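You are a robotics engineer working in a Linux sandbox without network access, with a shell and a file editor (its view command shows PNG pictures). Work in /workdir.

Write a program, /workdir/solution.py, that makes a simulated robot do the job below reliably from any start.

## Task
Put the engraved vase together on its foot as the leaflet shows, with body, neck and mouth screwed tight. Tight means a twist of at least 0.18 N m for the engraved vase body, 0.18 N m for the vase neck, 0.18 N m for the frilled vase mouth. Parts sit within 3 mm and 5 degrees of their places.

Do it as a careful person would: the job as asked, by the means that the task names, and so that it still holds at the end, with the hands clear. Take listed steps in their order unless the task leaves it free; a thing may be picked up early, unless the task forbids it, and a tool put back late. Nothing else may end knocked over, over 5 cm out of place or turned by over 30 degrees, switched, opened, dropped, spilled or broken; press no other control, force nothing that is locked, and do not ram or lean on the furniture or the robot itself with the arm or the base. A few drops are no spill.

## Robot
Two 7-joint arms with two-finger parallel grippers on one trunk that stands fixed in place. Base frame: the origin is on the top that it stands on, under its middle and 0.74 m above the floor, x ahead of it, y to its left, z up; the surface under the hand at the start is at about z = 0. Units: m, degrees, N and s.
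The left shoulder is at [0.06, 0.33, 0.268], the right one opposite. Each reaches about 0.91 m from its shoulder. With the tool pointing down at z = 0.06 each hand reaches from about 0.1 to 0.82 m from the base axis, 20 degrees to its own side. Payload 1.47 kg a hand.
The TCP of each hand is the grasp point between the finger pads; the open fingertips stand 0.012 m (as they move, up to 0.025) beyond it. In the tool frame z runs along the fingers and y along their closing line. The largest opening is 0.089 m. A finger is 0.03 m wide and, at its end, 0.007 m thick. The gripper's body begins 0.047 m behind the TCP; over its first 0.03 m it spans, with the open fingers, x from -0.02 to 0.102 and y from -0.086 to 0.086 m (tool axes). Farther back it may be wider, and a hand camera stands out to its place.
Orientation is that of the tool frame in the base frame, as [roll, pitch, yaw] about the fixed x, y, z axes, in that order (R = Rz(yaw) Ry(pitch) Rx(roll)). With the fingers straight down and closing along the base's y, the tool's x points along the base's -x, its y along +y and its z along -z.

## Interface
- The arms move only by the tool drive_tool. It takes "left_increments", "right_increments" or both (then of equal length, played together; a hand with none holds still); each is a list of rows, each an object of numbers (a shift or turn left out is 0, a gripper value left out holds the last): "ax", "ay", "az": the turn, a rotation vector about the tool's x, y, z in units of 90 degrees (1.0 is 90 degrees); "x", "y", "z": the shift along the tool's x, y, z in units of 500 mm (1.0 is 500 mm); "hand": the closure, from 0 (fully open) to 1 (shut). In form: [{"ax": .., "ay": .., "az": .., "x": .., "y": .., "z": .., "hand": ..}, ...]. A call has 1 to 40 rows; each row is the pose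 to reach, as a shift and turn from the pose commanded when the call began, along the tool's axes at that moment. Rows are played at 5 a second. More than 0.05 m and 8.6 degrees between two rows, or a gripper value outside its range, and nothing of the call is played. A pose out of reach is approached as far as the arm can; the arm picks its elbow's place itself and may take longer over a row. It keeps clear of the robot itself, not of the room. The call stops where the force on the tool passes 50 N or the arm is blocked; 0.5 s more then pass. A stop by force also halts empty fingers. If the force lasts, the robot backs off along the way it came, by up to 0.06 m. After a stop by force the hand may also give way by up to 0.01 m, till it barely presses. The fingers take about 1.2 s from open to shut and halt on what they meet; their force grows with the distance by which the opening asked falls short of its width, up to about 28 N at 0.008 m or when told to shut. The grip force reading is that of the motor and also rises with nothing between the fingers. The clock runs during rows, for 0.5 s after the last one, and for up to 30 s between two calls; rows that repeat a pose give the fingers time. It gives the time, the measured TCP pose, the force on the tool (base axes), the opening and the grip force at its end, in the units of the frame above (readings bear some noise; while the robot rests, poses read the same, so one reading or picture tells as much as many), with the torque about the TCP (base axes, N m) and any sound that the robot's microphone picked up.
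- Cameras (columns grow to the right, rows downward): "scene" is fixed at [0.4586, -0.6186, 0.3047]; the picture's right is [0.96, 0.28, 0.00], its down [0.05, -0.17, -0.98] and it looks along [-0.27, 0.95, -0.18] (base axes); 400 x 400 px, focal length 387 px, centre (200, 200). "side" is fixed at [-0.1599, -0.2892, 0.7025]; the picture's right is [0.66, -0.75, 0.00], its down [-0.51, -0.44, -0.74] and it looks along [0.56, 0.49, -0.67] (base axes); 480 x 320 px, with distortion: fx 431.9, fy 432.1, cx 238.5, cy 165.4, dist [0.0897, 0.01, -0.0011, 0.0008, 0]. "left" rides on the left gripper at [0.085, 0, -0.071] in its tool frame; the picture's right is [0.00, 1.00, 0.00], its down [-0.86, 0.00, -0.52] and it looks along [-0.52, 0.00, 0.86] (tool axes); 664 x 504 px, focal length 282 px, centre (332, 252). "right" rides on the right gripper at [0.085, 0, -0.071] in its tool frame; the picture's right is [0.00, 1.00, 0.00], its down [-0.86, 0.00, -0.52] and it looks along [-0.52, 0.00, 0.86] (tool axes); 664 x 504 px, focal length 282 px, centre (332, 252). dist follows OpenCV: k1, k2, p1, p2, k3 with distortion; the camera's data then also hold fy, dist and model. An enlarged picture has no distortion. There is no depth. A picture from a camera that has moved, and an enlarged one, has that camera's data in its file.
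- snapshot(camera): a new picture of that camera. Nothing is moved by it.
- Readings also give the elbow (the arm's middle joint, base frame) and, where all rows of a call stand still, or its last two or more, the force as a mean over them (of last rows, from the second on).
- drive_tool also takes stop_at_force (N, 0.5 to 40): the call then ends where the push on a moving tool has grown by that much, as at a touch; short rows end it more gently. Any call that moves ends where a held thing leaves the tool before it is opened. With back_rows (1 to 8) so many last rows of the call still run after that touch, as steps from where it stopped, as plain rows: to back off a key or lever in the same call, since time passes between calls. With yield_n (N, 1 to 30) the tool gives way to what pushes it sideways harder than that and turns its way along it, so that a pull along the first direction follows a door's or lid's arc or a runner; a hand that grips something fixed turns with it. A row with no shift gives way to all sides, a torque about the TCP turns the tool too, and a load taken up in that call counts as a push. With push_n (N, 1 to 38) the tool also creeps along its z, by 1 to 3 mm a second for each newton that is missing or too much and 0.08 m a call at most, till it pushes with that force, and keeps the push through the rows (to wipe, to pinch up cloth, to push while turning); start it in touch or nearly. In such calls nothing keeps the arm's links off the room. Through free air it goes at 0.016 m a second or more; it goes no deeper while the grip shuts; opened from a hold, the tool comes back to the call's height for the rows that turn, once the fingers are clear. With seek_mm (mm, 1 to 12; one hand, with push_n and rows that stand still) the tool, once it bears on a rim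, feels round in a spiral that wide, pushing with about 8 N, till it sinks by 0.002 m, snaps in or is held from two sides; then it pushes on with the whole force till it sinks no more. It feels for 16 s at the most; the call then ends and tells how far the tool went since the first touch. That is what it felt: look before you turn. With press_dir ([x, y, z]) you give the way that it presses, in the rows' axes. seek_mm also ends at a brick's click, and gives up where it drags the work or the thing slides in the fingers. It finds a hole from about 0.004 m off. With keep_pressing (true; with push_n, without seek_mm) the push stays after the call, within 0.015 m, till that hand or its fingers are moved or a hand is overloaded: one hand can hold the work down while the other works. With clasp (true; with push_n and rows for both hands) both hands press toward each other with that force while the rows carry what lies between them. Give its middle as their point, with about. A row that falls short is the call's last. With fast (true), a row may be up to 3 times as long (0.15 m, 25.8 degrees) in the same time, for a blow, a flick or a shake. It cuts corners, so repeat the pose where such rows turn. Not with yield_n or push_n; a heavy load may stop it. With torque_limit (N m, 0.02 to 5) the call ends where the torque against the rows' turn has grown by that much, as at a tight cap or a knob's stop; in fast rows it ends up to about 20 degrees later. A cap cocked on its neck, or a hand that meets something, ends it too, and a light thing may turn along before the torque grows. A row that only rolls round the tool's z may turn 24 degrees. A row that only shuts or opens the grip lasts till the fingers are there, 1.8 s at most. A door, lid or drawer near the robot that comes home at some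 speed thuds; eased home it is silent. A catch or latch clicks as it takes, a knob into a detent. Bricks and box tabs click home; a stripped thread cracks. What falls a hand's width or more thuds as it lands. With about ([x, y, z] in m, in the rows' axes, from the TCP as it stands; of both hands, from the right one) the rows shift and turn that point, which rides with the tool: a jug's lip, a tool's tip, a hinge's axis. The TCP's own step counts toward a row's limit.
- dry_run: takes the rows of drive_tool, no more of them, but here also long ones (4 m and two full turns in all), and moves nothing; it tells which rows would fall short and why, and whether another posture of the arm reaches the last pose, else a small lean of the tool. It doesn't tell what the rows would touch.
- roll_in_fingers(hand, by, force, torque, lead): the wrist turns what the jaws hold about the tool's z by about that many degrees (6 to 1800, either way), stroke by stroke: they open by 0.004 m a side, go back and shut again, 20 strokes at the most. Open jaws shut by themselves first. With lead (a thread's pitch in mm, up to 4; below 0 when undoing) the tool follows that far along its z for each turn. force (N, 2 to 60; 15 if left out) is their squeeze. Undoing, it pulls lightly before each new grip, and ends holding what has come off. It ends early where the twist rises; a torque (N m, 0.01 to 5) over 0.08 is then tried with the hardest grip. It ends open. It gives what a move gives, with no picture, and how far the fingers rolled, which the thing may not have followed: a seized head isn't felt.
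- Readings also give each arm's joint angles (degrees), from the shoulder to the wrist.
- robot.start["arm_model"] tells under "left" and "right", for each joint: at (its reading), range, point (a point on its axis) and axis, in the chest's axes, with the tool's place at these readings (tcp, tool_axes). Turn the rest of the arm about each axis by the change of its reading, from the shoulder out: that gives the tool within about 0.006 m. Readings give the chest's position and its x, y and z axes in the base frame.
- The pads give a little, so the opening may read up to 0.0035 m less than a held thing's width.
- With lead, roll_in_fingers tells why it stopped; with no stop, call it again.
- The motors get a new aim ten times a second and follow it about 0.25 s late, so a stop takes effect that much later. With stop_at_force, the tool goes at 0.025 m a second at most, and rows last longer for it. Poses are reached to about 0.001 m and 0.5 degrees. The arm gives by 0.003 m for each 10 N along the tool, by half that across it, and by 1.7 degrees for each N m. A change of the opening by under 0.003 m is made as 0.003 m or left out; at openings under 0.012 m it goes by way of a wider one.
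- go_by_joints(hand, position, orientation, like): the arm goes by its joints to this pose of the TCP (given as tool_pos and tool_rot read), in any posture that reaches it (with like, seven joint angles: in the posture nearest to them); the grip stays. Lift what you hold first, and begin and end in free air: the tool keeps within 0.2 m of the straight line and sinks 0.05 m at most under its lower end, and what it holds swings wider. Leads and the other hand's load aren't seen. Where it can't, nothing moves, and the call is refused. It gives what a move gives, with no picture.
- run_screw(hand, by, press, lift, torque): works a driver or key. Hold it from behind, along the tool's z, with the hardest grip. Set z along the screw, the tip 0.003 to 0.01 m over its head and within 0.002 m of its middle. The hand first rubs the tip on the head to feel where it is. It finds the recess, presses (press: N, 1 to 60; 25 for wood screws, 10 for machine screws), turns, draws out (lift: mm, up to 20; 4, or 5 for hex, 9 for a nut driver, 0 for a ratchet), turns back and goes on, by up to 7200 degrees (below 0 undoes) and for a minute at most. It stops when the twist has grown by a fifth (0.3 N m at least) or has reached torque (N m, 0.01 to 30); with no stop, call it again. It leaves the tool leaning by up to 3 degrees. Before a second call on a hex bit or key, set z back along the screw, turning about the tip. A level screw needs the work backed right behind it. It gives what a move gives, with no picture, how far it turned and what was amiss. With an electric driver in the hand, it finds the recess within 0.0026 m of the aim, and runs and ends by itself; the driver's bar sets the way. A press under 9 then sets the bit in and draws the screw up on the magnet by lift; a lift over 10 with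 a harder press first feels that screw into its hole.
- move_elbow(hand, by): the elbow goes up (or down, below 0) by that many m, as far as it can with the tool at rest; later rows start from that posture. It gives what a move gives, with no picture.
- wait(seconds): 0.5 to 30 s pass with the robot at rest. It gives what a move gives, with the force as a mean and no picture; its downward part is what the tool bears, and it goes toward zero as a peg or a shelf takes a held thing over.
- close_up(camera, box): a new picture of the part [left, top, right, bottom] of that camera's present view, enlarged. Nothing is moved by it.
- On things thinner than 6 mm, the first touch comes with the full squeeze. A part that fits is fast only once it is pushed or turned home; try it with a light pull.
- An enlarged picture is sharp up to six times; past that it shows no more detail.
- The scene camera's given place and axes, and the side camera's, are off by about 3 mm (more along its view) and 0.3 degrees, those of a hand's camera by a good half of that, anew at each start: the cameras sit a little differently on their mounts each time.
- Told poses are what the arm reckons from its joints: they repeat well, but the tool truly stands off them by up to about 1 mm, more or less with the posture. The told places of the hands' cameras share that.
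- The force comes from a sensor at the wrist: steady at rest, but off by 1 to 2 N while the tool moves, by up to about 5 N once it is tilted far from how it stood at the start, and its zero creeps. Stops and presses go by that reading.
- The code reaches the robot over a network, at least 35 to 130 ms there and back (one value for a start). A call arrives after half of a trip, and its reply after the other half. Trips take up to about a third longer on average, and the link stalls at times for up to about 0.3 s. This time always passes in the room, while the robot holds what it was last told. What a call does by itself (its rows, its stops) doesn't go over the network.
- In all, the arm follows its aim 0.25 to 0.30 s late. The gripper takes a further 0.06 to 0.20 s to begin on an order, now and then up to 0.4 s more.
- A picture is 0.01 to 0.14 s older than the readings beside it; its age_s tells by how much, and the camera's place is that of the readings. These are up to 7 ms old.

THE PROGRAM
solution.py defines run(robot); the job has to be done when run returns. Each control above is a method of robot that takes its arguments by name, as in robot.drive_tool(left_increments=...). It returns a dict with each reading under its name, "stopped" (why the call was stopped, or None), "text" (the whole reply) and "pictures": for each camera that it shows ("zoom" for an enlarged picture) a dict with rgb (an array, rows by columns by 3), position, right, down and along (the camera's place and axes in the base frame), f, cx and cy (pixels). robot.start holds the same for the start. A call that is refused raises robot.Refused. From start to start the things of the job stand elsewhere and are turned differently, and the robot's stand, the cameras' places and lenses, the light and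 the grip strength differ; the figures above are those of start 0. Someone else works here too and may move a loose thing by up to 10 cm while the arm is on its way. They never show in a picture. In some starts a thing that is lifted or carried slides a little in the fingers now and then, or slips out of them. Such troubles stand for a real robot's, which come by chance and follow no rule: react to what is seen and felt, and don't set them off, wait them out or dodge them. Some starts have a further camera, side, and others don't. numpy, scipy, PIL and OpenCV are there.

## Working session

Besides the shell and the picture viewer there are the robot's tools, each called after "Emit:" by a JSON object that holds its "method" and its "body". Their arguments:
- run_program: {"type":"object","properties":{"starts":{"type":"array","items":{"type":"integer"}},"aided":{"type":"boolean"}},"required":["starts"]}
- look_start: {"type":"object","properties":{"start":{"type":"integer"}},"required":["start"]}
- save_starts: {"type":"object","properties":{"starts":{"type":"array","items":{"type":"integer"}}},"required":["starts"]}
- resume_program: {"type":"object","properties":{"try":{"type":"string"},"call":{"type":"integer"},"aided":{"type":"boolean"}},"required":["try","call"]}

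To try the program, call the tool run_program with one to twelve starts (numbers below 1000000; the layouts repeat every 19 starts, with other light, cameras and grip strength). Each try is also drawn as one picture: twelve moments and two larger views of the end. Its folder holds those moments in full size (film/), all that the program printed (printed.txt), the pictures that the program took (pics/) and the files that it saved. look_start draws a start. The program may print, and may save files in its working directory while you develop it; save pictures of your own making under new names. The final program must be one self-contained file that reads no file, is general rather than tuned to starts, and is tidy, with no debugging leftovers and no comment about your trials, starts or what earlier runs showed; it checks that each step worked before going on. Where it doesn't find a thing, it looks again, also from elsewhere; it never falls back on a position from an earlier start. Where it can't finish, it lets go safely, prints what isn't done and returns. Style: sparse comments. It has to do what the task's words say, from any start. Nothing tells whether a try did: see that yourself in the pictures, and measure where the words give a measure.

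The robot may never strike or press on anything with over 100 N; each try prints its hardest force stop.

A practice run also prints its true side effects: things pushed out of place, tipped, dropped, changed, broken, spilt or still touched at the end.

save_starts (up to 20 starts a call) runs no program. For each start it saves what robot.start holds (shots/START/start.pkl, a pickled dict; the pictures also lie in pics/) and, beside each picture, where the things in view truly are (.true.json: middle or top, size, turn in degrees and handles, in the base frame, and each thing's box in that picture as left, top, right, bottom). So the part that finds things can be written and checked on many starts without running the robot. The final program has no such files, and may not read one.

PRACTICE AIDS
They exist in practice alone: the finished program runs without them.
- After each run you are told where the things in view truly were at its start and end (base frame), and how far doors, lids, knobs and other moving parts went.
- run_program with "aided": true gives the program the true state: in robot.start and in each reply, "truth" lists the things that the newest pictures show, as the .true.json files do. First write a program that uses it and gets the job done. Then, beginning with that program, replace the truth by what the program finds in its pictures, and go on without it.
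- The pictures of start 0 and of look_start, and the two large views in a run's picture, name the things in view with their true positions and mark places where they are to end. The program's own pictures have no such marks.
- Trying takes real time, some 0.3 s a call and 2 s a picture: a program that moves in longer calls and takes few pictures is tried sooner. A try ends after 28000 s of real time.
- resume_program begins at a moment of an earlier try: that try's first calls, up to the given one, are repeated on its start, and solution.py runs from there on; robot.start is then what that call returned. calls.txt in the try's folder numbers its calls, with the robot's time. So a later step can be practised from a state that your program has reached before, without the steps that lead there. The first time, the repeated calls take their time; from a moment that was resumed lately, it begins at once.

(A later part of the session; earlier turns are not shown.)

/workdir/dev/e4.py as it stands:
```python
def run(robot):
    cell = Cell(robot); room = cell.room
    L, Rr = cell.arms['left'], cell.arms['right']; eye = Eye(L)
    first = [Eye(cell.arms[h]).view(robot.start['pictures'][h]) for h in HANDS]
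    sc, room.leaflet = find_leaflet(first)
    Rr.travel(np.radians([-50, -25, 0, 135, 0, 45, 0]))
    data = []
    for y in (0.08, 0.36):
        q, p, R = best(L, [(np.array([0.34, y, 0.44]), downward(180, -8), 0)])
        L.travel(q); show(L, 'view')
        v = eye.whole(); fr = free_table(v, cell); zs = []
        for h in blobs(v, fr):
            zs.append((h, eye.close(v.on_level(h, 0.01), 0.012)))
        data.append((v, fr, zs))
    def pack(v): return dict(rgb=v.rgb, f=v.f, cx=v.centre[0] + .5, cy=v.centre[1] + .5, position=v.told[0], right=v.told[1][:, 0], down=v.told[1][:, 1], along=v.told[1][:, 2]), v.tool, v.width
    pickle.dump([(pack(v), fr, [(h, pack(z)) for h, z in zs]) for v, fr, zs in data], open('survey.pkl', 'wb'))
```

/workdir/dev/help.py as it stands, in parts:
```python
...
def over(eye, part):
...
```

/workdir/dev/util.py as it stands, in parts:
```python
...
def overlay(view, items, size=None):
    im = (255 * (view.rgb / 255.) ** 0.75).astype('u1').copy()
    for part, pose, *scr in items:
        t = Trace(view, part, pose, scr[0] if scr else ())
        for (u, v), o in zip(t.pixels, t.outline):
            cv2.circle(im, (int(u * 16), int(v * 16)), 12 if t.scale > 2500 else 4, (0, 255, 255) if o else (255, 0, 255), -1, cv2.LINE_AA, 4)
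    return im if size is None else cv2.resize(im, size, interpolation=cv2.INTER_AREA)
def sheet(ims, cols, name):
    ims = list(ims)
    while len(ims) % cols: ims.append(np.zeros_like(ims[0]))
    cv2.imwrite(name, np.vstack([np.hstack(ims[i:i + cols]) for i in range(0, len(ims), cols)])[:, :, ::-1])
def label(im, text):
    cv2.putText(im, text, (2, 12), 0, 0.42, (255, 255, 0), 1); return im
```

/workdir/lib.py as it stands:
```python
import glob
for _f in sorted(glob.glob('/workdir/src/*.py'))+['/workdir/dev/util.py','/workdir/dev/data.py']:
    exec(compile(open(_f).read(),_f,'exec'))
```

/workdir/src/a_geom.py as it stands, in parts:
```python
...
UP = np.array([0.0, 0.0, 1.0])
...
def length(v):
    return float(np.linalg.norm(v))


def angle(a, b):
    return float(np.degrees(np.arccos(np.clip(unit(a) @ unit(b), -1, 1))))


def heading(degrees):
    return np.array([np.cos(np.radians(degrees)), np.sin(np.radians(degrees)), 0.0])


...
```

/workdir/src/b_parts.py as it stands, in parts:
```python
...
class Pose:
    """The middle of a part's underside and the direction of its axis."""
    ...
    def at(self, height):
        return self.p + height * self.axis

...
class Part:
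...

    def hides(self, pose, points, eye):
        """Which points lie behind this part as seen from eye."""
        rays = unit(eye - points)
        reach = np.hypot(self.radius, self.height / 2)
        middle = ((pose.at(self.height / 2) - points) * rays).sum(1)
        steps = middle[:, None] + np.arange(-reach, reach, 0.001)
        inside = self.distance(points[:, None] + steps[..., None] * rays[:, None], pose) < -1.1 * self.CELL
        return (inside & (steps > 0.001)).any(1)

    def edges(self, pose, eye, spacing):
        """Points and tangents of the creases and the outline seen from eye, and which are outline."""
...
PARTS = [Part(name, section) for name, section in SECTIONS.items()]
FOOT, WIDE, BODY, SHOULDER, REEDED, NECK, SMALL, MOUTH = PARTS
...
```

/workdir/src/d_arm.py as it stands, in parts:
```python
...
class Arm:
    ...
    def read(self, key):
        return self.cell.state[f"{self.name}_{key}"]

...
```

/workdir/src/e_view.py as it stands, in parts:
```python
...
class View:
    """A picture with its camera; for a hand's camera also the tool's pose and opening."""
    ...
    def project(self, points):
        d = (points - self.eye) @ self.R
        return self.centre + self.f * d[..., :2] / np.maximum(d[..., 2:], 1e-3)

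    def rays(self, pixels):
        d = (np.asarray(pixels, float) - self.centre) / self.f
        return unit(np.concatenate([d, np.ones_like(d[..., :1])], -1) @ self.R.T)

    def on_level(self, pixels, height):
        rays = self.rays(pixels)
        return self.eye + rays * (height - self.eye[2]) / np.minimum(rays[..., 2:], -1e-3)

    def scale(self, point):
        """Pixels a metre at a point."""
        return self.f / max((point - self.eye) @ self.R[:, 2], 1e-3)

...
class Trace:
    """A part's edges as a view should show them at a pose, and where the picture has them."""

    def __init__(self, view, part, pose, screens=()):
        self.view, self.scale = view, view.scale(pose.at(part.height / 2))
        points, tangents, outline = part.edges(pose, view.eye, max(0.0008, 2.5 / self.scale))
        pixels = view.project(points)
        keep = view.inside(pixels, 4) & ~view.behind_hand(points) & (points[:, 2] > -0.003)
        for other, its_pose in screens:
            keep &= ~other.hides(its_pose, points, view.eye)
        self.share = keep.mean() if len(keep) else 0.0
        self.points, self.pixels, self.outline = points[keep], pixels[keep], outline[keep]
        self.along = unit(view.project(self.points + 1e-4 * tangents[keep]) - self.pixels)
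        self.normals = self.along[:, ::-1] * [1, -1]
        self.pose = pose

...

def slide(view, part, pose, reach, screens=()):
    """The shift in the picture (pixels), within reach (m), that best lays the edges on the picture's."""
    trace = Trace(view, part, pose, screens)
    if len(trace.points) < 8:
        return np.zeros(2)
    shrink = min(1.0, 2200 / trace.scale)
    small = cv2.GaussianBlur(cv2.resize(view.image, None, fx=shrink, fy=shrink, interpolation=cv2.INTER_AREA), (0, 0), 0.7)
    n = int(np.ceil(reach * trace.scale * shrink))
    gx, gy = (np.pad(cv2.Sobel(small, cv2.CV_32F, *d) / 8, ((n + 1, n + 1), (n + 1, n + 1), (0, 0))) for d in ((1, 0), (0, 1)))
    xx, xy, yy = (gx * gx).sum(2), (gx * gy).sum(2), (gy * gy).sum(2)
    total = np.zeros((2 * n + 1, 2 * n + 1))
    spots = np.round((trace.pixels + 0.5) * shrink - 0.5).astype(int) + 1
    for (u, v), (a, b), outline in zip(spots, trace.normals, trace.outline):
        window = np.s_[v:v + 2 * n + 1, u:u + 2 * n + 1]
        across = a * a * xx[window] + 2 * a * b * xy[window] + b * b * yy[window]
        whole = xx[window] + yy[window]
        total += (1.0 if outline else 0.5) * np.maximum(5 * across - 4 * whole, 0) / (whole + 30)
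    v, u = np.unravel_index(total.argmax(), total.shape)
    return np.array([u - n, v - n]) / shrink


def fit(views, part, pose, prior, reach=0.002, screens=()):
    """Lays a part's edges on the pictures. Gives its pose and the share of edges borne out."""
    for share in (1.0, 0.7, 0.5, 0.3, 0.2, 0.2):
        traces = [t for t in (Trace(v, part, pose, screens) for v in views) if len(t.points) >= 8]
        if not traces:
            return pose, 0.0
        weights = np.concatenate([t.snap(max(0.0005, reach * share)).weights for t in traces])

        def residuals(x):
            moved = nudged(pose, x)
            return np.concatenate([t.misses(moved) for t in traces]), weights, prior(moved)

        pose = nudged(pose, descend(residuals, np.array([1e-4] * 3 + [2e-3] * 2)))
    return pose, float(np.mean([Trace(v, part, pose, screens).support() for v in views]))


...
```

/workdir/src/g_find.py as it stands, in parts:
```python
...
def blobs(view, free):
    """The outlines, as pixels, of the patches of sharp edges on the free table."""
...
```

Emit:
{"method": "run_program", "body": {"starts": [10,11,12,13,14,15,16,17,18]}}

```text
start 10: the program ran to its end; ended at 14 s after 27 calls; force stops 0; side effects: none; picture: runs/009_start10/film.png
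truly, at the start (base frame, m): vase foot middle [0.168, 0.235, 0.019], turned -56.0 degrees; wide bead ring middle [0.442, 0.175, 0.006], turned 15.0 degrees; vase shoulder middle [0.389, 0.09, 0.013], turned -92.0 degrees; reeded bead ring middle [0.297, 0.27, 0.005], turned 64.0 degrees; small bead ring middle [0.249, 0.189, 0.006], turned -104.0 degrees; engraved vase body middle [0.455, 0.513, 0.025], turned -158.0 degrees; vase neck middle [0.339, 0.19, 0.013], turned -19.0 degrees; frilled vase mouth middle [0.264, 0.365, 0.02], turned -62.0 degrees; leaflet middle [0.614, 0.164, 0.133], turned -92.0 degrees; polished show vase middle [0.655, 0.76, 0.201], turned -90.0 degrees
truly, at the end (base frame, m): vase foot middle [0.168, 0.235, 0.019], turned -56.0 degrees; wide bead ring middle [0.442, 0.175, 0.006], turned 15.0 degrees; vase shoulder middle [0.389, 0.09, 0.013], turned -92.0 degrees; reeded bead ring middle [0.297, 0.27, 0.005], turned 64.0 degrees; small bead ring middle [0.249, 0.189, 0.006], turned -104.0 degrees; engraved vase body middle [0.455, 0.513, 0.025], turned -158.0 degrees; vase neck middle [0.339, 0.19, 0.013], turned -19.0 degrees; frilled vase mouth middle [0.264, 0.365, 0.02], turned -62.0 degrees
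view: t=9.5 p=[0.3402 0.0798 0.4402] rot=[179.9, -7.9, -0.2] j7=44.6 F=[0.1, 0.0, -0.2] T=[0.01, 0.03, 0.0] w=0.0887 g=0.0 stop=None
view: t=12.9 p=[0.34   0.3604 0.4398] rot=[180.0, -7.7, -0.1] j7=-5.8 F=[-0.1, 0.2, 0.0] T=[-0.03, -0.02, -0.01] w=0.0887 g=0.0 stop=None

start 11: the program ran to its end; ended at 14 s after 24 calls; force stops 0; side effects: none; picture: runs/009_start11/film.png
truly, at the start (base frame, m): vase foot middle [0.237, 0.137, 0.019], turned 81.0 degrees; wide bead ring middle [0.421, -0.151, 0.006], turned -121.0 degrees; vase shoulder middle [0.246, -0.045, 0.013], turned -100.0 degrees; reeded bead ring middle [0.071, 0.187, 0.005], turned 2.0 degrees; small bead ring middle [0.401, -0.026, 0.006], turned 127.0 degrees; engraved vase body middle [0.281, 0.443, 0.025], turned 2.0 degrees; vase neck middle [0.388, 0.059, 0.013], turned -174.0 degrees; frilled vase mouth middle [0.416, 0.193, 0.02], turned -167.0 degrees; leaflet middle [0.576, 0.241, 0.133], turned -93.0 degrees
truly, at the end (base frame, m): vase foot middle [0.237, 0.137, 0.019], turned 81.0 degrees; wide bead ring middle [0.421, -0.151, 0.006], turned -121.0 degrees; vase shoulder middle [0.246, -0.045, 0.013], turned -100.0 degrees; reeded bead ring middle [0.071, 0.187, 0.005], turned 2.0 degrees; small bead ring middle [0.401, -0.026, 0.006], turned 127.0 degrees; engraved vase body middle [0.281, 0.443, 0.025], turned 2.0 degrees; vase neck middle [0.388, 0.059, 0.013], turned -174.0 degrees; frilled vase mouth middle [0.416, 0.193, 0.02], turned -167.0 degrees; leaflet middle [0.576, 0.241, 0.133], turned -93.0 degrees
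view: t=10.3 p=[0.3403 0.0802 0.4402] rot=[-180.0, -8.2, -0.1] j7=45.1 F=[0.1, -0.4, -0.2] T=[0.06, 0.0, 0.01] w=0.0888 g=0.1 stop=None
view: t=13.1 p=[0.3396 0.36   0.44  ] rot=[179.9, -7.9, 0.1] j7=-5.5 F=[-0.1, -0.6, -0.1] T=[0.09, -0.02, 0.01] w=0.0888 g=0.1 stop=None

start 12: the program ran to its end; ended at 14 s after 25 calls; force stops 0; side effects: none; picture: runs/009_start12/film.png
truly, at the start (base frame, m): vase foot middle [0.2, 0.045, 0.019], turned 77.0 degrees; wide bead ring middle [0.298, 0.096, 0.006], turned 100.0 degrees; vase shoulder middle [0.322, -0.176, 0.013], turned 93.0 degrees; reeded bead ring middle [0.371, 0.196, 0.005], turned 60.0 degrees; small bead ring middle [0.337, 0.005, 0.006], turned 101.0 degrees; engraved vase body middle [0.393, 0.384, 0.025], turned 29.0 degrees; vase neck middle [0.246, -0.059, 0.013], turned 59.0 degrees; frilled vase mouth middle [0.436, 0.096, 0.02], turned -20.0 degrees; leaflet middle [0.619, -0.063, 0.133], turned -88.0 degrees
truly, at the end (base frame, m): vase foot middle [0.2, 0.045, 0.019], turned 77.0 degrees; wide bead ring middle [0.298, 0.096, 0.006], turned 100.0 degrees; vase shoulder middle [0.322, -0.176, 0.013], turned 93.0 degrees; reeded bead ring middle [0.371, 0.196, 0.005], turned 60.0 degrees; small bead ring middle [0.337, 0.005, 0.006], turned 101.0 degrees; engraved vase body middle [0.393, 0.384, 0.025], turned 29.0 degrees; vase neck middle [0.246, -0.059, 0.013], turned 59.0 degrees; frilled vase mouth middle [0.436, 0.096, 0.02], turned -20.0 degrees
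view: t=9.7 p=[0.3403 0.0801 0.4396] rot=[179.9, -7.9, 0.2] j7=44.7 F=[0.0, 0.1, 0.0] T=[-0.01, -0.01, -0.01] w=0.0887 g=0.1 stop=None
view: t=12.7 p=[0.3396 0.3603 0.44  ] rot=[179.8, -8.1, -0.1] j7=-5.8 F=[0.1, -0.1, -0.1] T=[0.02, 0.01, 0.0] w=0.0887 g=0.0 stop=None

start 13: the program ran to its end; ended at 16 s after 26 calls; force stops 0; side effects: none; picture: runs/009_start13/film.png
truly, at the start (base frame, m): vase foot middle [0.138, -0.119, 0.019], turned -26.0 degrees; wide bead ring middle [0.42, -0.036, 0.006], turned -123.0 degrees; vase shoulder middle [0.432, 0.169, 0.013], turned -15.0 degrees; reeded bead ring middle [0.207, 0.101, 0.005], turned -81.0 degrees; small bead ring middle [0.335, -0.091, 0.006], turned -66.0 degrees; engraved vase body middle [0.287, 0.244, 0.025], turned 165.0 degrees; vase neck middle [0.305, -0.024, 0.013], turned -124.0 degrees; frilled vase mouth middle [0.364, 0.405, 0.02], turned 87.0 degrees; leaflet middle [0.614, 0.231, 0.133], turned -93.0 degrees; rouge can middle [0.645, -0.4, 0.021], turned -110.0 degrees
truly, at the end (base frame, m): vase foot middle [0.138, -0.119, 0.019], turned -26.0 degrees; wide bead ring middle [0.42, -0.036, 0.006], turned -123.0 degrees; vase shoulder middle [0.432, 0.169, 0.013], turned -15.0 degrees; reeded bead ring middle [0.207, 0.101, 0.005], turned -81.0 degrees; small bead ring middle [0.335, -0.091, 0.006], turned -66.0 degrees; engraved vase body middle [0.287, 0.244, 0.025], turned 165.0 degrees; vase neck middle [0.305, -0.024, 0.013], turned -124.0 degrees; frilled vase mouth middle [0.364, 0.405, 0.02], turned 87.0 degrees
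view: t=10.0 p=[0.3398 0.0802 0.4397] rot=[-180.0, -8.2, -0.1] j7=44.8 F=[0.0, -0.2, 0.0] T=[0.02, 0.02, 0.0] w=0.0887 g=0.1 stop=None
view: t=13.9 p=[0.3395 0.3601 0.4395] rot=[-179.9, -7.8, 0.0] j7=-5.7 F=[0.4, -0.2, -0.2] T=[0.02, 0.05, 0.01] w=0.0887 g=0.1 stop=None

start 14: the program ran to its end; ended at 13 s after 22 calls; force stops 0; side effects: none; picture: runs/009_start14/film.png
truly, at the start (base frame, m): vase foot middle [0.419, 0.276, 0.019], turned 94.0 degrees; wide bead ring middle [0.287, -0.128, 0.006], turned -101.0 degrees; vase shoulder middle [0.21, -0.181, 0.013], turned 179.0 degrees; reeded bead ring middle [0.417, 0.181, 0.005], turned -140.0 degrees; small bead ring middle [0.368, -0.317, 0.006], turned 14.0 degrees; engraved vase body middle [0.366, 0.389, 0.025], turned -2.0 degrees; vase neck middle [0.428, -0.192, 0.013], turned -145.0 degrees; frilled vase mouth middle [0.381, -0.06, 0.02], turned 70.0 degrees; leaflet middle [0.592, -0.038, 0.133], turned -96.0 degrees
truly, at the end (base frame, m): vase foot middle [0.419, 0.276, 0.019], turned 94.0 degrees; wide bead ring middle [0.287, -0.128, 0.006], turned -101.0 degrees; vase shoulder middle [0.21, -0.181, 0.013], turned 179.0 degrees; reeded bead ring middle [0.417, 0.181, 0.005], turned -140.0 degrees; small bead ring middle [0.368, -0.317, 0.006], turned 14.0 degrees; engraved vase body middle [0.366, 0.389, 0.025], turned -2.0 degrees; vase neck middle [0.428, -0.192, 0.013], turned -145.0 degrees; frilled vase mouth middle [0.381, -0.06, 0.02], turned 70.0 degrees; rouge can middle [0.645, -0.55, 0.021], turned -110.0 degrees
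view: t=9.1 p=[0.3397 0.0797 0.4405] rot=[179.9, -8.3, 0.0] j7=44.8 F=[0.0, -0.5, -0.5] T=[0.08, -0.02, 0.0] w=0.0888 g=0.0 stop=None
view: t=12.2 p=[0.3398 0.3604 0.4397] rot=[180.0, -8.0, 0.2] j7=-5.5 F=[0.2, -0.3, -0.4] T=[0.05, 0.01, 0.0] w=0.0888 g=0.0 stop=None

start 15: the program ran to its end; ended at 13 s after 27 calls; force stops 0; side effects: none; picture: runs/009_start15/film.png
truly, at the start (base frame, m): vase foot middle [0.307, 0.198, 0.019], turned 65.0 degrees; wide bead ring middle [0.096, 0.096, 0.006], turned 180.0 degrees; vase shoulder middle [0.217, 0.269, 0.013], turned -5.0 degrees; reeded bead ring middle [0.362, 0.35, 0.005], turned 42.0 degrees; small bead ring middle [0.31, 0.013, 0.006], turned 6.0 degrees; engraved vase body middle [0.369, 0.484, 0.025], turned -37.0 degrees; vase neck middle [0.2, 0.064, 0.013], turned -59.0 degrees; frilled vase mouth middle [0.086, 0.463, 0.02], turned -95.0 degrees; leaflet middle [0.619, 0.172, 0.133], turned -89.0 degrees; polished show vase middle [0.655, 0.81, 0.201], turned -90.0 degrees
truly, at the end (base frame, m): vase foot middle [0.307, 0.198, 0.019], turned 65.0 degrees; wide bead ring middle [0.096, 0.096, 0.006], turned 180.0 degrees; vase shoulder middle [0.217, 0.269, 0.013], turned -5.0 degrees; reeded bead ring middle [0.362, 0.35, 0.005], turned 42.0 degrees; small bead ring middle [0.31, 0.013, 0.006], turned 6.0 degrees; engraved vase body middle [0.369, 0.484, 0.025], turned -37.0 degrees; vase neck middle [0.2, 0.064, 0.013], turned -59.0 degrees; frilled vase mouth middle [0.086, 0.463, 0.02], turned -95.0 degrees
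view: t=9.1 p=[0.3404 0.0798 0.4403] rot=[-179.9, -7.9, -0.2] j7=44.6 F=[0.4, 0.0, 0.3] T=[0.0, 0.06, 0.0] w=0.0887 g=0.0 stop=None
view: t=11.9 p=[0.3394 0.3603 0.44  ] rot=[-179.8, -8.0, -0.1] j7=-5.7 F=[0.4, -0.4, 0.3] T=[0.06, 0.07, 0.01] w=0.0887 g=0.0 stop=None

start 16: the program ran to its end; ended at 14 s after 27 calls; force stops 0; side effects: none; picture: runs/009_start16/film.png
truly, at the start (base frame, m): vase foot middle [0.337, 0.336, 0.019], turned 121.0 degrees; wide bead ring middle [0.505, 0.296, 0.006], turned -146.0 degrees; vase shoulder middle [0.495, 0.088, 0.013], turned -178.0 degrees; reeded bead ring middle [0.482, 0.461, 0.005], turned 137.0 degrees; small bead ring middle [0.203, 0.136, 0.006], turned -94.0 degrees; engraved vase body middle [0.395, 0.158, 0.025], turned -88.0 degrees; vase neck middle [0.272, 0.227, 0.013], turned -65.0 degrees; frilled vase mouth middle [0.169, 0.264, 0.02], turned 142.0 degrees; leaflet middle [0.661, 0.314, 0.133], turned -91.0 degrees; polished show vase middle [0.705, 0.76, 0.201], turned -90.0 degrees
truly, at the end (base frame, m): vase foot middle [0.337, 0.336, 0.019], turned 121.0 degrees; wide bead ring middle [0.505, 0.296, 0.006], turned -146.0 degrees; vase shoulder middle [0.495, 0.088, 0.013], turned -178.0 degrees; reeded bead ring middle [0.482, 0.461, 0.005], turned 137.0 degrees; small bead ring middle [0.203, 0.136, 0.006], turned -94.0 degrees; engraved vase body middle [0.395, 0.158, 0.025], turned -88.0 degrees; vase neck middle [0.272, 0.227, 0.013], turned -65.0 degrees; frilled vase mouth middle [0.169, 0.264, 0.02], turned 142.0 degrees
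view: t=9.7 p=[0.3401 0.0792 0.4401] rot=[-179.8, -8.0, -0.1] j7=45.8 F=[1.1, -0.5, 0.3] T=[0.04, 0.13, 0.0] w=0.0888 g=0.1 stop=None
view: t=12.6 p=[0.34   0.3601 0.4399] rot=[-179.9, -8.0, 0.1] j7=-5.5 F=[0.2, -0.3, -0.1] T=[0.04, 0.03, -0.01] w=0.0888 g=0.0 stop=None

start 17: the program ran to its end; ended at 14 s after 25 calls; force stops 0; side effects: none; picture: runs/009_start17/film.png
truly, at the start (base frame, m): vase foot middle [0.404, 0.187, 0.019], turned 3.0 degrees; wide bead ring middle [0.38, 0.033, 0.006], turned -54.0 degrees; vase shoulder middle [0.216, -0.042, 0.013], turned -139.0 degrees; reeded bead ring middle [0.195, 0.099, 0.005], turned 114.0 degrees; small bead ring middle [0.509, -0.02, 0.006], turned -138.0 degrees; engraved vase body middle [0.226, 0.239, 0.025], turned 163.0 degrees; vase neck middle [0.278, -0.308, 0.013], turned 62.0 degrees; frilled vase mouth middle [0.297, 0.071, 0.02], turned -8.0 degrees; leaflet middle [0.662, -0.066, 0.133], turned -93.0 degrees
truly, at the end (base frame, m): vase foot middle [0.404, 0.187, 0.019], turned 3.0 degrees; wide bead ring middle [0.38, 0.033, 0.006], turned -54.0 degrees; vase shoulder middle [0.216, -0.042, 0.013], turned -139.0 degrees; reeded bead ring middle [0.195, 0.099, 0.005], turned 114.0 degrees; small bead ring middle [0.509, -0.02, 0.006], turned -138.0 degrees; engraved vase body middle [0.226, 0.239, 0.025], turned 163.0 degrees; vase neck middle [0.278, -0.308, 0.013], turned 62.0 degrees; frilled vase mouth middle [0.297, 0.071, 0.02], turned -8.0 degrees
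view: t=10.0 p=[0.3401 0.0801 0.4405] rot=[180.0, -8.1, -0.2] j7=44.5 F=[0.1, 0.1, 0.0] T=[-0.01, 0.01, 0.0] w=0.0887 g=0.0 stop=None
view: t=13.0 p=[0.3396 0.3605 0.4401] rot=[-180.0, -7.9, -0.1] j7=-5.9 F=[0.0, 0.0, 0.1] T=[-0.01, -0.01, -0.01] w=0.0887 g=0.0 stop=None

start 18: the program ran to its end; ended at 15 s after 28 calls; force stops 0; side effects: none; picture: runs/009_start18/film.png
truly, at the start (base frame, m): vase foot middle [0.437, 0.178, 0.019], turned 152.0 degrees; wide bead ring middle [0.195, 0.117, 0.006], turned 9.0 degrees; vase shoulder middle [0.247, -0.064, 0.013], turned -2.0 degrees; reeded bead ring middle [0.159, 0.436, 0.005], turned -162.0 degrees; small bead ring middle [0.448, 0.034, 0.006], turned 46.0 degrees; engraved vase body middle [0.275, 0.309, 0.025], turned -148.0 degrees; vase neck middle [0.391, -0.111, 0.013], turned 139.0 degrees; frilled vase mouth middle [0.46, 0.328, 0.02], turned 59.0 degrees; leaflet middle [0.622, 0.081, 0.133], turned -87.0 degrees; rouge can middle [0.695, -0.4, 0.021], turned -110.0 degrees
truly, at the end (base frame, m): vase foot middle [0.437, 0.178, 0.019], turned 152.0 degrees; wide bead ring middle [0.195, 0.117, 0.006], turned 9.0 degrees; vase shoulder middle [0.247, -0.064, 0.013], turned -2.0 degrees; reeded bead ring middle [0.159, 0.436, 0.005], turned -162.0 degrees; small bead ring middle [0.448, 0.034, 0.006], turned 46.0 degrees; engraved vase body middle [0.275, 0.309, 0.025], turned -148.0 degrees; vase neck middle [0.391, -0.111, 0.013], turned 139.0 degrees; frilled vase mouth middle [0.46, 0.328, 0.02], turned 59.0 degrees
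view: t=10.1 p=[0.3399 0.0798 0.4402] rot=[-179.8, -8.1, -0.1] j7=44.7 F=[-0.1, 0.1, -0.1] T=[-0.01, -0.01, 0.0] w=0.0889 g=0.0 stop=None
view: t=13.4 p=[0.34   0.36   0.4399] rot=[179.8, -7.9, 0.2] j7=-5.5 F=[-0.1, -0.1, -0.2] T=[0.01, -0.02, 0.0] w=0.0889 g=0.0 stop=None
```

```bash
cd /workdir
cat > dev/data.py <<'EOF'
import json, glob
def truth_of(n):
    T = {}
    for f in glob.glob(f'/workdir/shots/{n % 19}/pics/*.true.json'):
        for t in json.load(open(f))['things']: T[t['name']] = t
    return T
def survey_data(n):
    d = pickle.load(open(f'/workdir/runs/{"008" if n < 10 else "009"}_start{n}/survey.pkl', 'rb'))
    return [(View(*v), fr, [(h, View(*z)) for h, z in zs]) for v, fr, zs in d]
EOF
sed -i "s#\['/workdir/dev/util.py'\]#['/workdir/dev/util.py','/workdir/dev/data.py']#" lib.py
cat > /tmp/t2.py <<'EOF'
import sys; sys.path.insert(0,'/workdir')
from lib import *
ims=[]
for n in (0,6,7,11,15,10):
    for v,fr,zs in survey_data(n):
        im=v.rgb.copy(); im[~fr]=im[~fr]//2+np.array([0,0,80],'u1')
        for h,z in zs: cv2.polylines(im,[h.astype(np.int32)],True,(0,255,0))
        ims.append(cv2.resize(im,(480,364),interpolation=cv2.INTER_AREA))
sheet(ims,4,'/workdir/v/a.png')
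EOF
python3 /tmp/t2.py; nproc
```

```text
2
```

View /workdir/v/a.png

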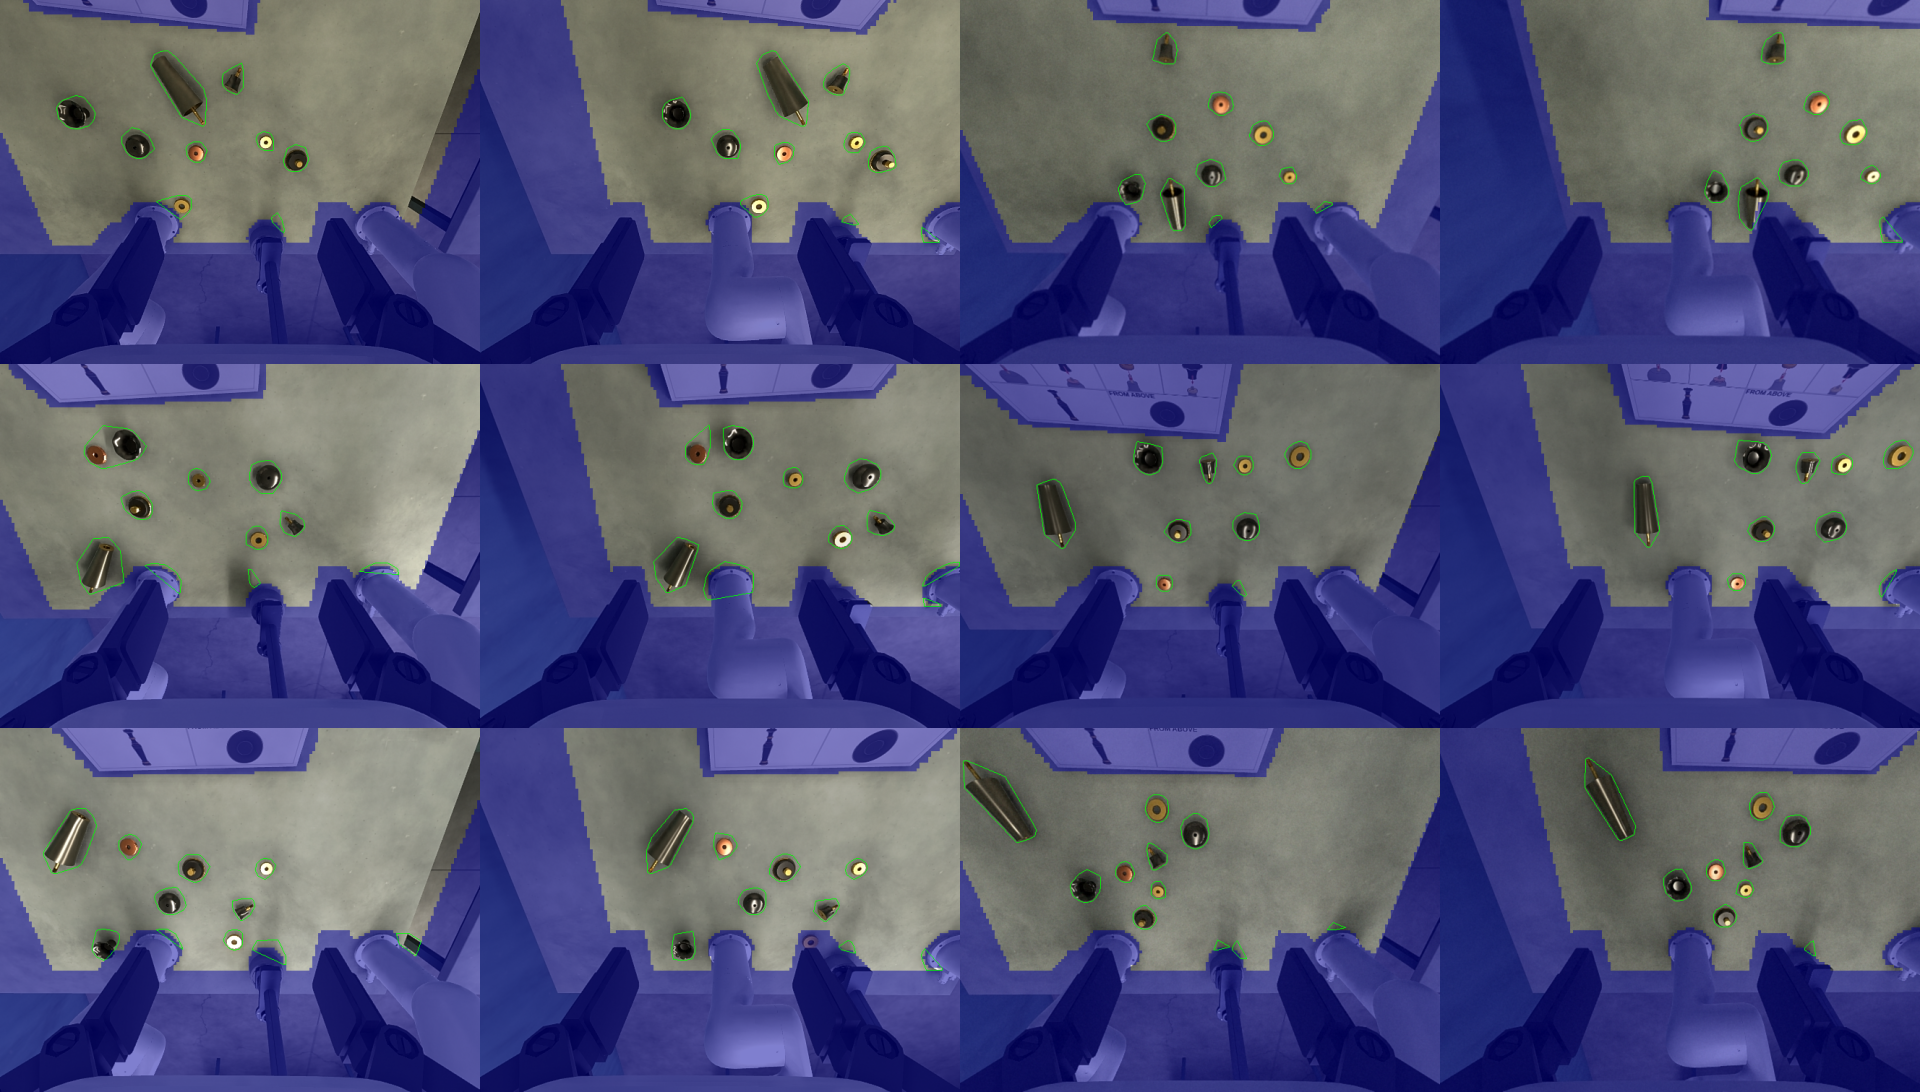

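```bash
cd /workdir && python3 - <<'EOF'
s=open('/workdir/src/e_view.py').read()
a=s.index('def slide('); b=s.index('def fit(')
s=s[:a]+'''class Sweep:
    """A view's edges by direction, at a scale (pixels a metre at a point), for sliding parts over."""

    def __init__(self, view, point, scale, reach):
        self.view, self.shrink = view, min(1.0, scale / view.scale(point))
        self.n = n = int(np.ceil(reach * view.scale(point) * self.shrink))
        small = cv2.resize(view.image, None, fx=self.shrink, fy=self.shrink, interpolation=cv2.INTER_AREA)
        small = cv2.GaussianBlur(small, (0, 0), 0.7)
        gx, gy = (cv2.Sobel(small, cv2.CV_32F, *d) / 8 for d in ((1, 0), (0, 1)))
        whole = (gx * gx + gy * gy).sum(2)
        maps = []
        for a, b, _ in map(heading, np.arange(16) * 11.25):
            across = ((a * gx + b * gy) ** 2).sum(2)
            edge = (np.maximum(5 * across - 4 * whole, 0) / (whole + 30)).astype(np.float32)
            maps.append(np.pad(edge - 0.6 * cv2.GaussianBlur(edge, (0, 0), 3), n + 1))
        self.windows = np.lib.stride_tricks.sliding_window_view(np.array(maps), (2 * n + 1,) * 2, (1, 2))

    def slide(self, part, pose, screens=()):
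        """The pose, shifted across the line of sight or along the table, whose edges lie best on the picture's."""
        view, centre = self.view, pose.at(part.height / 2)
        trace = Trace(view, part, pose, screens, 2.0 / self.shrink)
        if len(trace.points) < 8:
            return pose, 0.0
        u, v = (np.round((trace.pixels + 0.5) * self.shrink - 0.5).astype(int) + 1).T
        way = np.round(np.degrees(np.arctan2(*trace.normals.T[::-1])) / 11.25).astype(int) % 16
        weights = np.where(trace.outline, 1.0, 0.5)
        total = np.tensordot(weights / weights.sum(), self.windows[way, v, u], 1)
        shift = (np.array(np.unravel_index(total.argmax(), total.shape)[::-1]) - self.n) / self.shrink
        ray = view.rays(view.project(centre) + shift)
        normal = UP if ray[2] < -0.5 else ray
        moved = view.eye + ray * ((centre - view.eye) @ normal) / (ray @ normal)
        return Pose(pose.p + moved - centre, pose.axis), float(total.max())


'''+s[b:]
s=s.replace('''    def __init__(self, view, part, pose, screens=()):
        self.view, self.scale = view, view.scale(pose.at(part.height / 2))
        points, tangents, outline = part.edges(pose, view.eye, max(0.0008, 2.5 / self.scale))''','''    def __init__(self, view, part, pose, screens=(), spacing=2.5):
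        self.view, self.scale = view, view.scale(pose.at(part.height / 2))
        points, tangents, outline = part.edges(pose, view.eye, max(0.0008, spacing / self.scale))''')
s+='''

def resting(part, tilt, pose):
    """A prior that keeps a part on the table at its tilt of rest."""
    def prior(new):
        lean = angle(new.axis, UP) - tilt
        return np.r_[(new.p - pose.p)[:2] / 0.006, (new.p[2] - part.rest_height(tilt)) / 0.0007, lean / 0.3,
                     (new.axis - pose.axis) / (0.1 if 10 < tilt < 170 else 0.004)]
    return prior
'''
open('/workdir/src/e_view.py','w').write(s)
s=open('/workdir/src/b_parts.py').read()
s=s.replace('''    def hides(self''','''    def rest_height(self, tilt):
        return float((self.section @ [np.sin(np.radians(tilt)), -np.cos(np.radians(tilt))]).max())

    def at_rest(self, spot, tilt=0.0, yaw=0.0):
        """The pose on the table with the middle over a spot."""
        axis = np.cos(np.radians(tilt)) * UP + np.sin(np.radians(tilt)) * heading(yaw)
        return Pose(np.r_[(spot - axis * self.height / 2)[:2], self.rest_height(tilt)], axis)

    def hides(self''')
s+='''# The tilts at which a part can rest on the table.
RESTS = {**dict.fromkeys(PARTS, (0,)), BODY: (0, 84.7), SHOULDER: (0, 180), NECK: (0, 99.9), MOUTH: (0, 66.9, 180)}
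'''
open('/workdir/src/b_parts.py','w').write(s)
EOF
cat >> src/g_find.py <<'EOF'


def recognise(view, outline, parts):
    """What each of the parts would be like within an outline on the table: (score, part, pose)."""
    (x, y), size, _ = cv2.minAreaRect(outline[:, :2].astype(np.float32))
    spot = np.array([x, y, 0.01])
    rough, fine = Sweep(view, spot, 700, max(0.012, max(size) / 2 - 0.008)), Sweep(view, spot, 1800, 0.004)
    found = []
    for part in parts:
        for tilt in RESTS[part]:
            lying = 10 < tilt < 170
            if max(size) < 0.75 * max(2 * part.radius, lying * part.height):
                continue
            step = 4 if part is BODY else 12
            tries = [rough.slide(part, part.at_rest(spot, tilt, yaw)) for yaw in range(0, 360 if lying else 1, step)]
            tries.sort(key=lambda t: -t[1])
            picks = [tries[0][0]] + [pose for pose, _ in tries if pose.axis @ tries[0][0].axis < 0.7][:1]
            for pose in picks:
                pose = fine.slide(part, rough.slide(part, pose)[0])[0]
                pose, score = fit([view], part, pose, resting(part, tilt, pose), 0.003 if lying else 0.0015)
                found.append((score, part, pose))
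    return found
EOF
cat > /tmp/t3.py <<'EOF'
import sys; sys.path.insert(0,'/workdir')
from lib import *
import time
out=[]
for n in map(int,sys.argv[2:]):
    T=truth_of(n)
    for k,(v,fr,zs) in enumerate(survey_data(n)):
        for j,(h,z) in enumerate(zs):
            t0=time.time(); f=recognise(z,v.on_level(h,0.01),PARTS)
            for sc,part,pose in f:
                t=T[part.name]; ok=length(pose.at(part.height/2)-t['centre'])<0.008 and abs(angle(pose.axis,UP)-t['tilt'])<10
                out.append((n,k,j,PARTS.index(part),sc,ok,pose.p,pose.axis,time.time()-t0))
pickle.dump(out,open(sys.argv[1],'wb'))
EOF
export OMP_NUM_THREADS=1 OPENBLAS_NUM_THREADS=1; time (python3 /tmp/t3.py /tmp/r1.pkl 0 1 2 3 4 5 6 7 8 9 & python3 /tmp/t3.py /tmp/r2.pkl 10 11 12 13 14 15 16 17 18; wait)
cat > /tmp/t4.py <<'EOF'
import sys; sys.path.insert(0,'/workdir')
from lib import *
o=pickle.load(open('/tmp/r1.pkl','rb'))+pickle.load(open('/tmp/r2.pkl','rb'))
for i,p in enumerate(PARTS):
    best={}
    for r in o:
        if r[3]==i and r[5]: best[r[:2]]=max(best.get(r[:2],0),r[4])
    t=sorted(best.values()); f=sorted([(round(r[4],2),r[:3],round(angle(r[7],UP))) for r in o if r[3]==i and not r[5]])[::-1]
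    print(p.name,len(t),np.round(t[:5],2),round(np.median(t),2),f[:4])
EOF
python3 /tmp/t4.py
```

```text
vase foot 38 [0.59 0.6  0.61 0.62 0.64] 0.7 [(0.51, (10, 0, 8), 0), (0.46, (2, 0, 8), 0), (0.41, (13, 0, 9), 0), (0.39, (9, 0, 7), 0)]
wide bead ring 37 [0.6  0.62 0.63 0.65 0.67] 0.76 [(0.33, (3, 0, 10), 0), (0.32, (11, 0, 2), 0), (0.31, (5, 0, 2), 0), (0.3, (15, 0, 8), 0)]
engraved vase body 38 [0.39 0.48 0.49 0.52 0.53] 0.68 [(0.74, (7, 0, 1), 85), (0.42, (16, 0, 2), 0), (0.37, (16, 0, 6), 86), (0.32, (2, 1, 5), 85)]
vase shoulder 38 [0.52 0.53 0.53 0.57 0.57] 0.67 [(0.62, (3, 0, 10), 0), (0.56, (16, 1, 5), 0), (0.54, (7, 0, 1), 0), (0.53, (15, 0, 8), 0)]
reeded bead ring 38 [0.58 0.61 0.62 0.64 0.66] 0.78 [(0.42, (9, 1, 5), 0), (0.39, (9, 1, 3), 0), (0.39, (7, 0, 4), 0), (0.38, (14, 0, 2), 0)]
vase neck 35 [0.27 0.59 0.64 0.65 0.66] 0.77 [(0.43, (6, 1, 1), 100), (0.41, (1, 0, 3), 99), (0.38, (3, 1, 6), 100), (0.38, (3, 0, 5), 99)]
small bead ring 37 [0.59 0.63 0.63 0.66 0.67] 0.75 [(0.35, (13, 1, 3), 0), (0.34, (15, 1, 8), 0), (0.34, (2, 1, 3), 0), (0.33, (17, 1, 2), 0)]
frilled vase mouth 38 [0.4  0.43 0.44 0.46 0.46] 0.56 [(0.58, (11, 0, 2), 180), (0.56, (18, 0, 9), 180), (0.56, (8, 0, 9), 180), (0.55, (10, 0, 8), 180)]
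real	4m33.351s
user	8m35.041s
sys	0m1.913s
```

```bash
cd /workdir && cat > /tmp/t5.py <<'EOF'
import sys; sys.path.insert(0,'/workdir')
from lib import *
o=pickle.load(open('/tmp/r1.pkl','rb'))+pickle.load(open('/tmp/r2.pkl','rb'))
ims=[]
def add(r):
    v,fr,zs=survey_data(r[0])[r[1]]; z=zs[r[2]][1]
    ims.append(label(overlay(z,[(PARTS[r[3]],Pose(r[6],r[7]))],(400,304)),f'{r[:3]} {PARTS[r[3]].name[-8:]} {r[4]:.2f} {r[5]} t{angle(r[7],UP):.0f}'))
for n in range(19):
  T=truth_of(n)
  for k in (0,1):
    for i in (5,2):
      rs=[r for r in o if r[:2]==(n,k) and r[3]==i]
      if not any(r[5] and r[4]>0.45 for r in rs):
        rs=[r for r in rs if length(r[6][:2]-T[PARTS[i].name]['centre'][:2])<0.11-0.012*i]
        print(n,k,i,len(rs))
        if rs: add(max(rs,key=lambda r:r[4]))
for i,c in ((2,1),(3,4),(7,4),(0,2)):
    for r in sorted([r for r in o if r[3]==i and not r[5]],key=lambda r:-r[4])[:c]: add(r)
sheet(ims,4,'/workdir/v/a.png')
EOF
python3 /tmp/t5.py
```

```text
9 0 5 3
9 0 2 2
9 1 5 2
14 1 5 0
17 1 5 0
```

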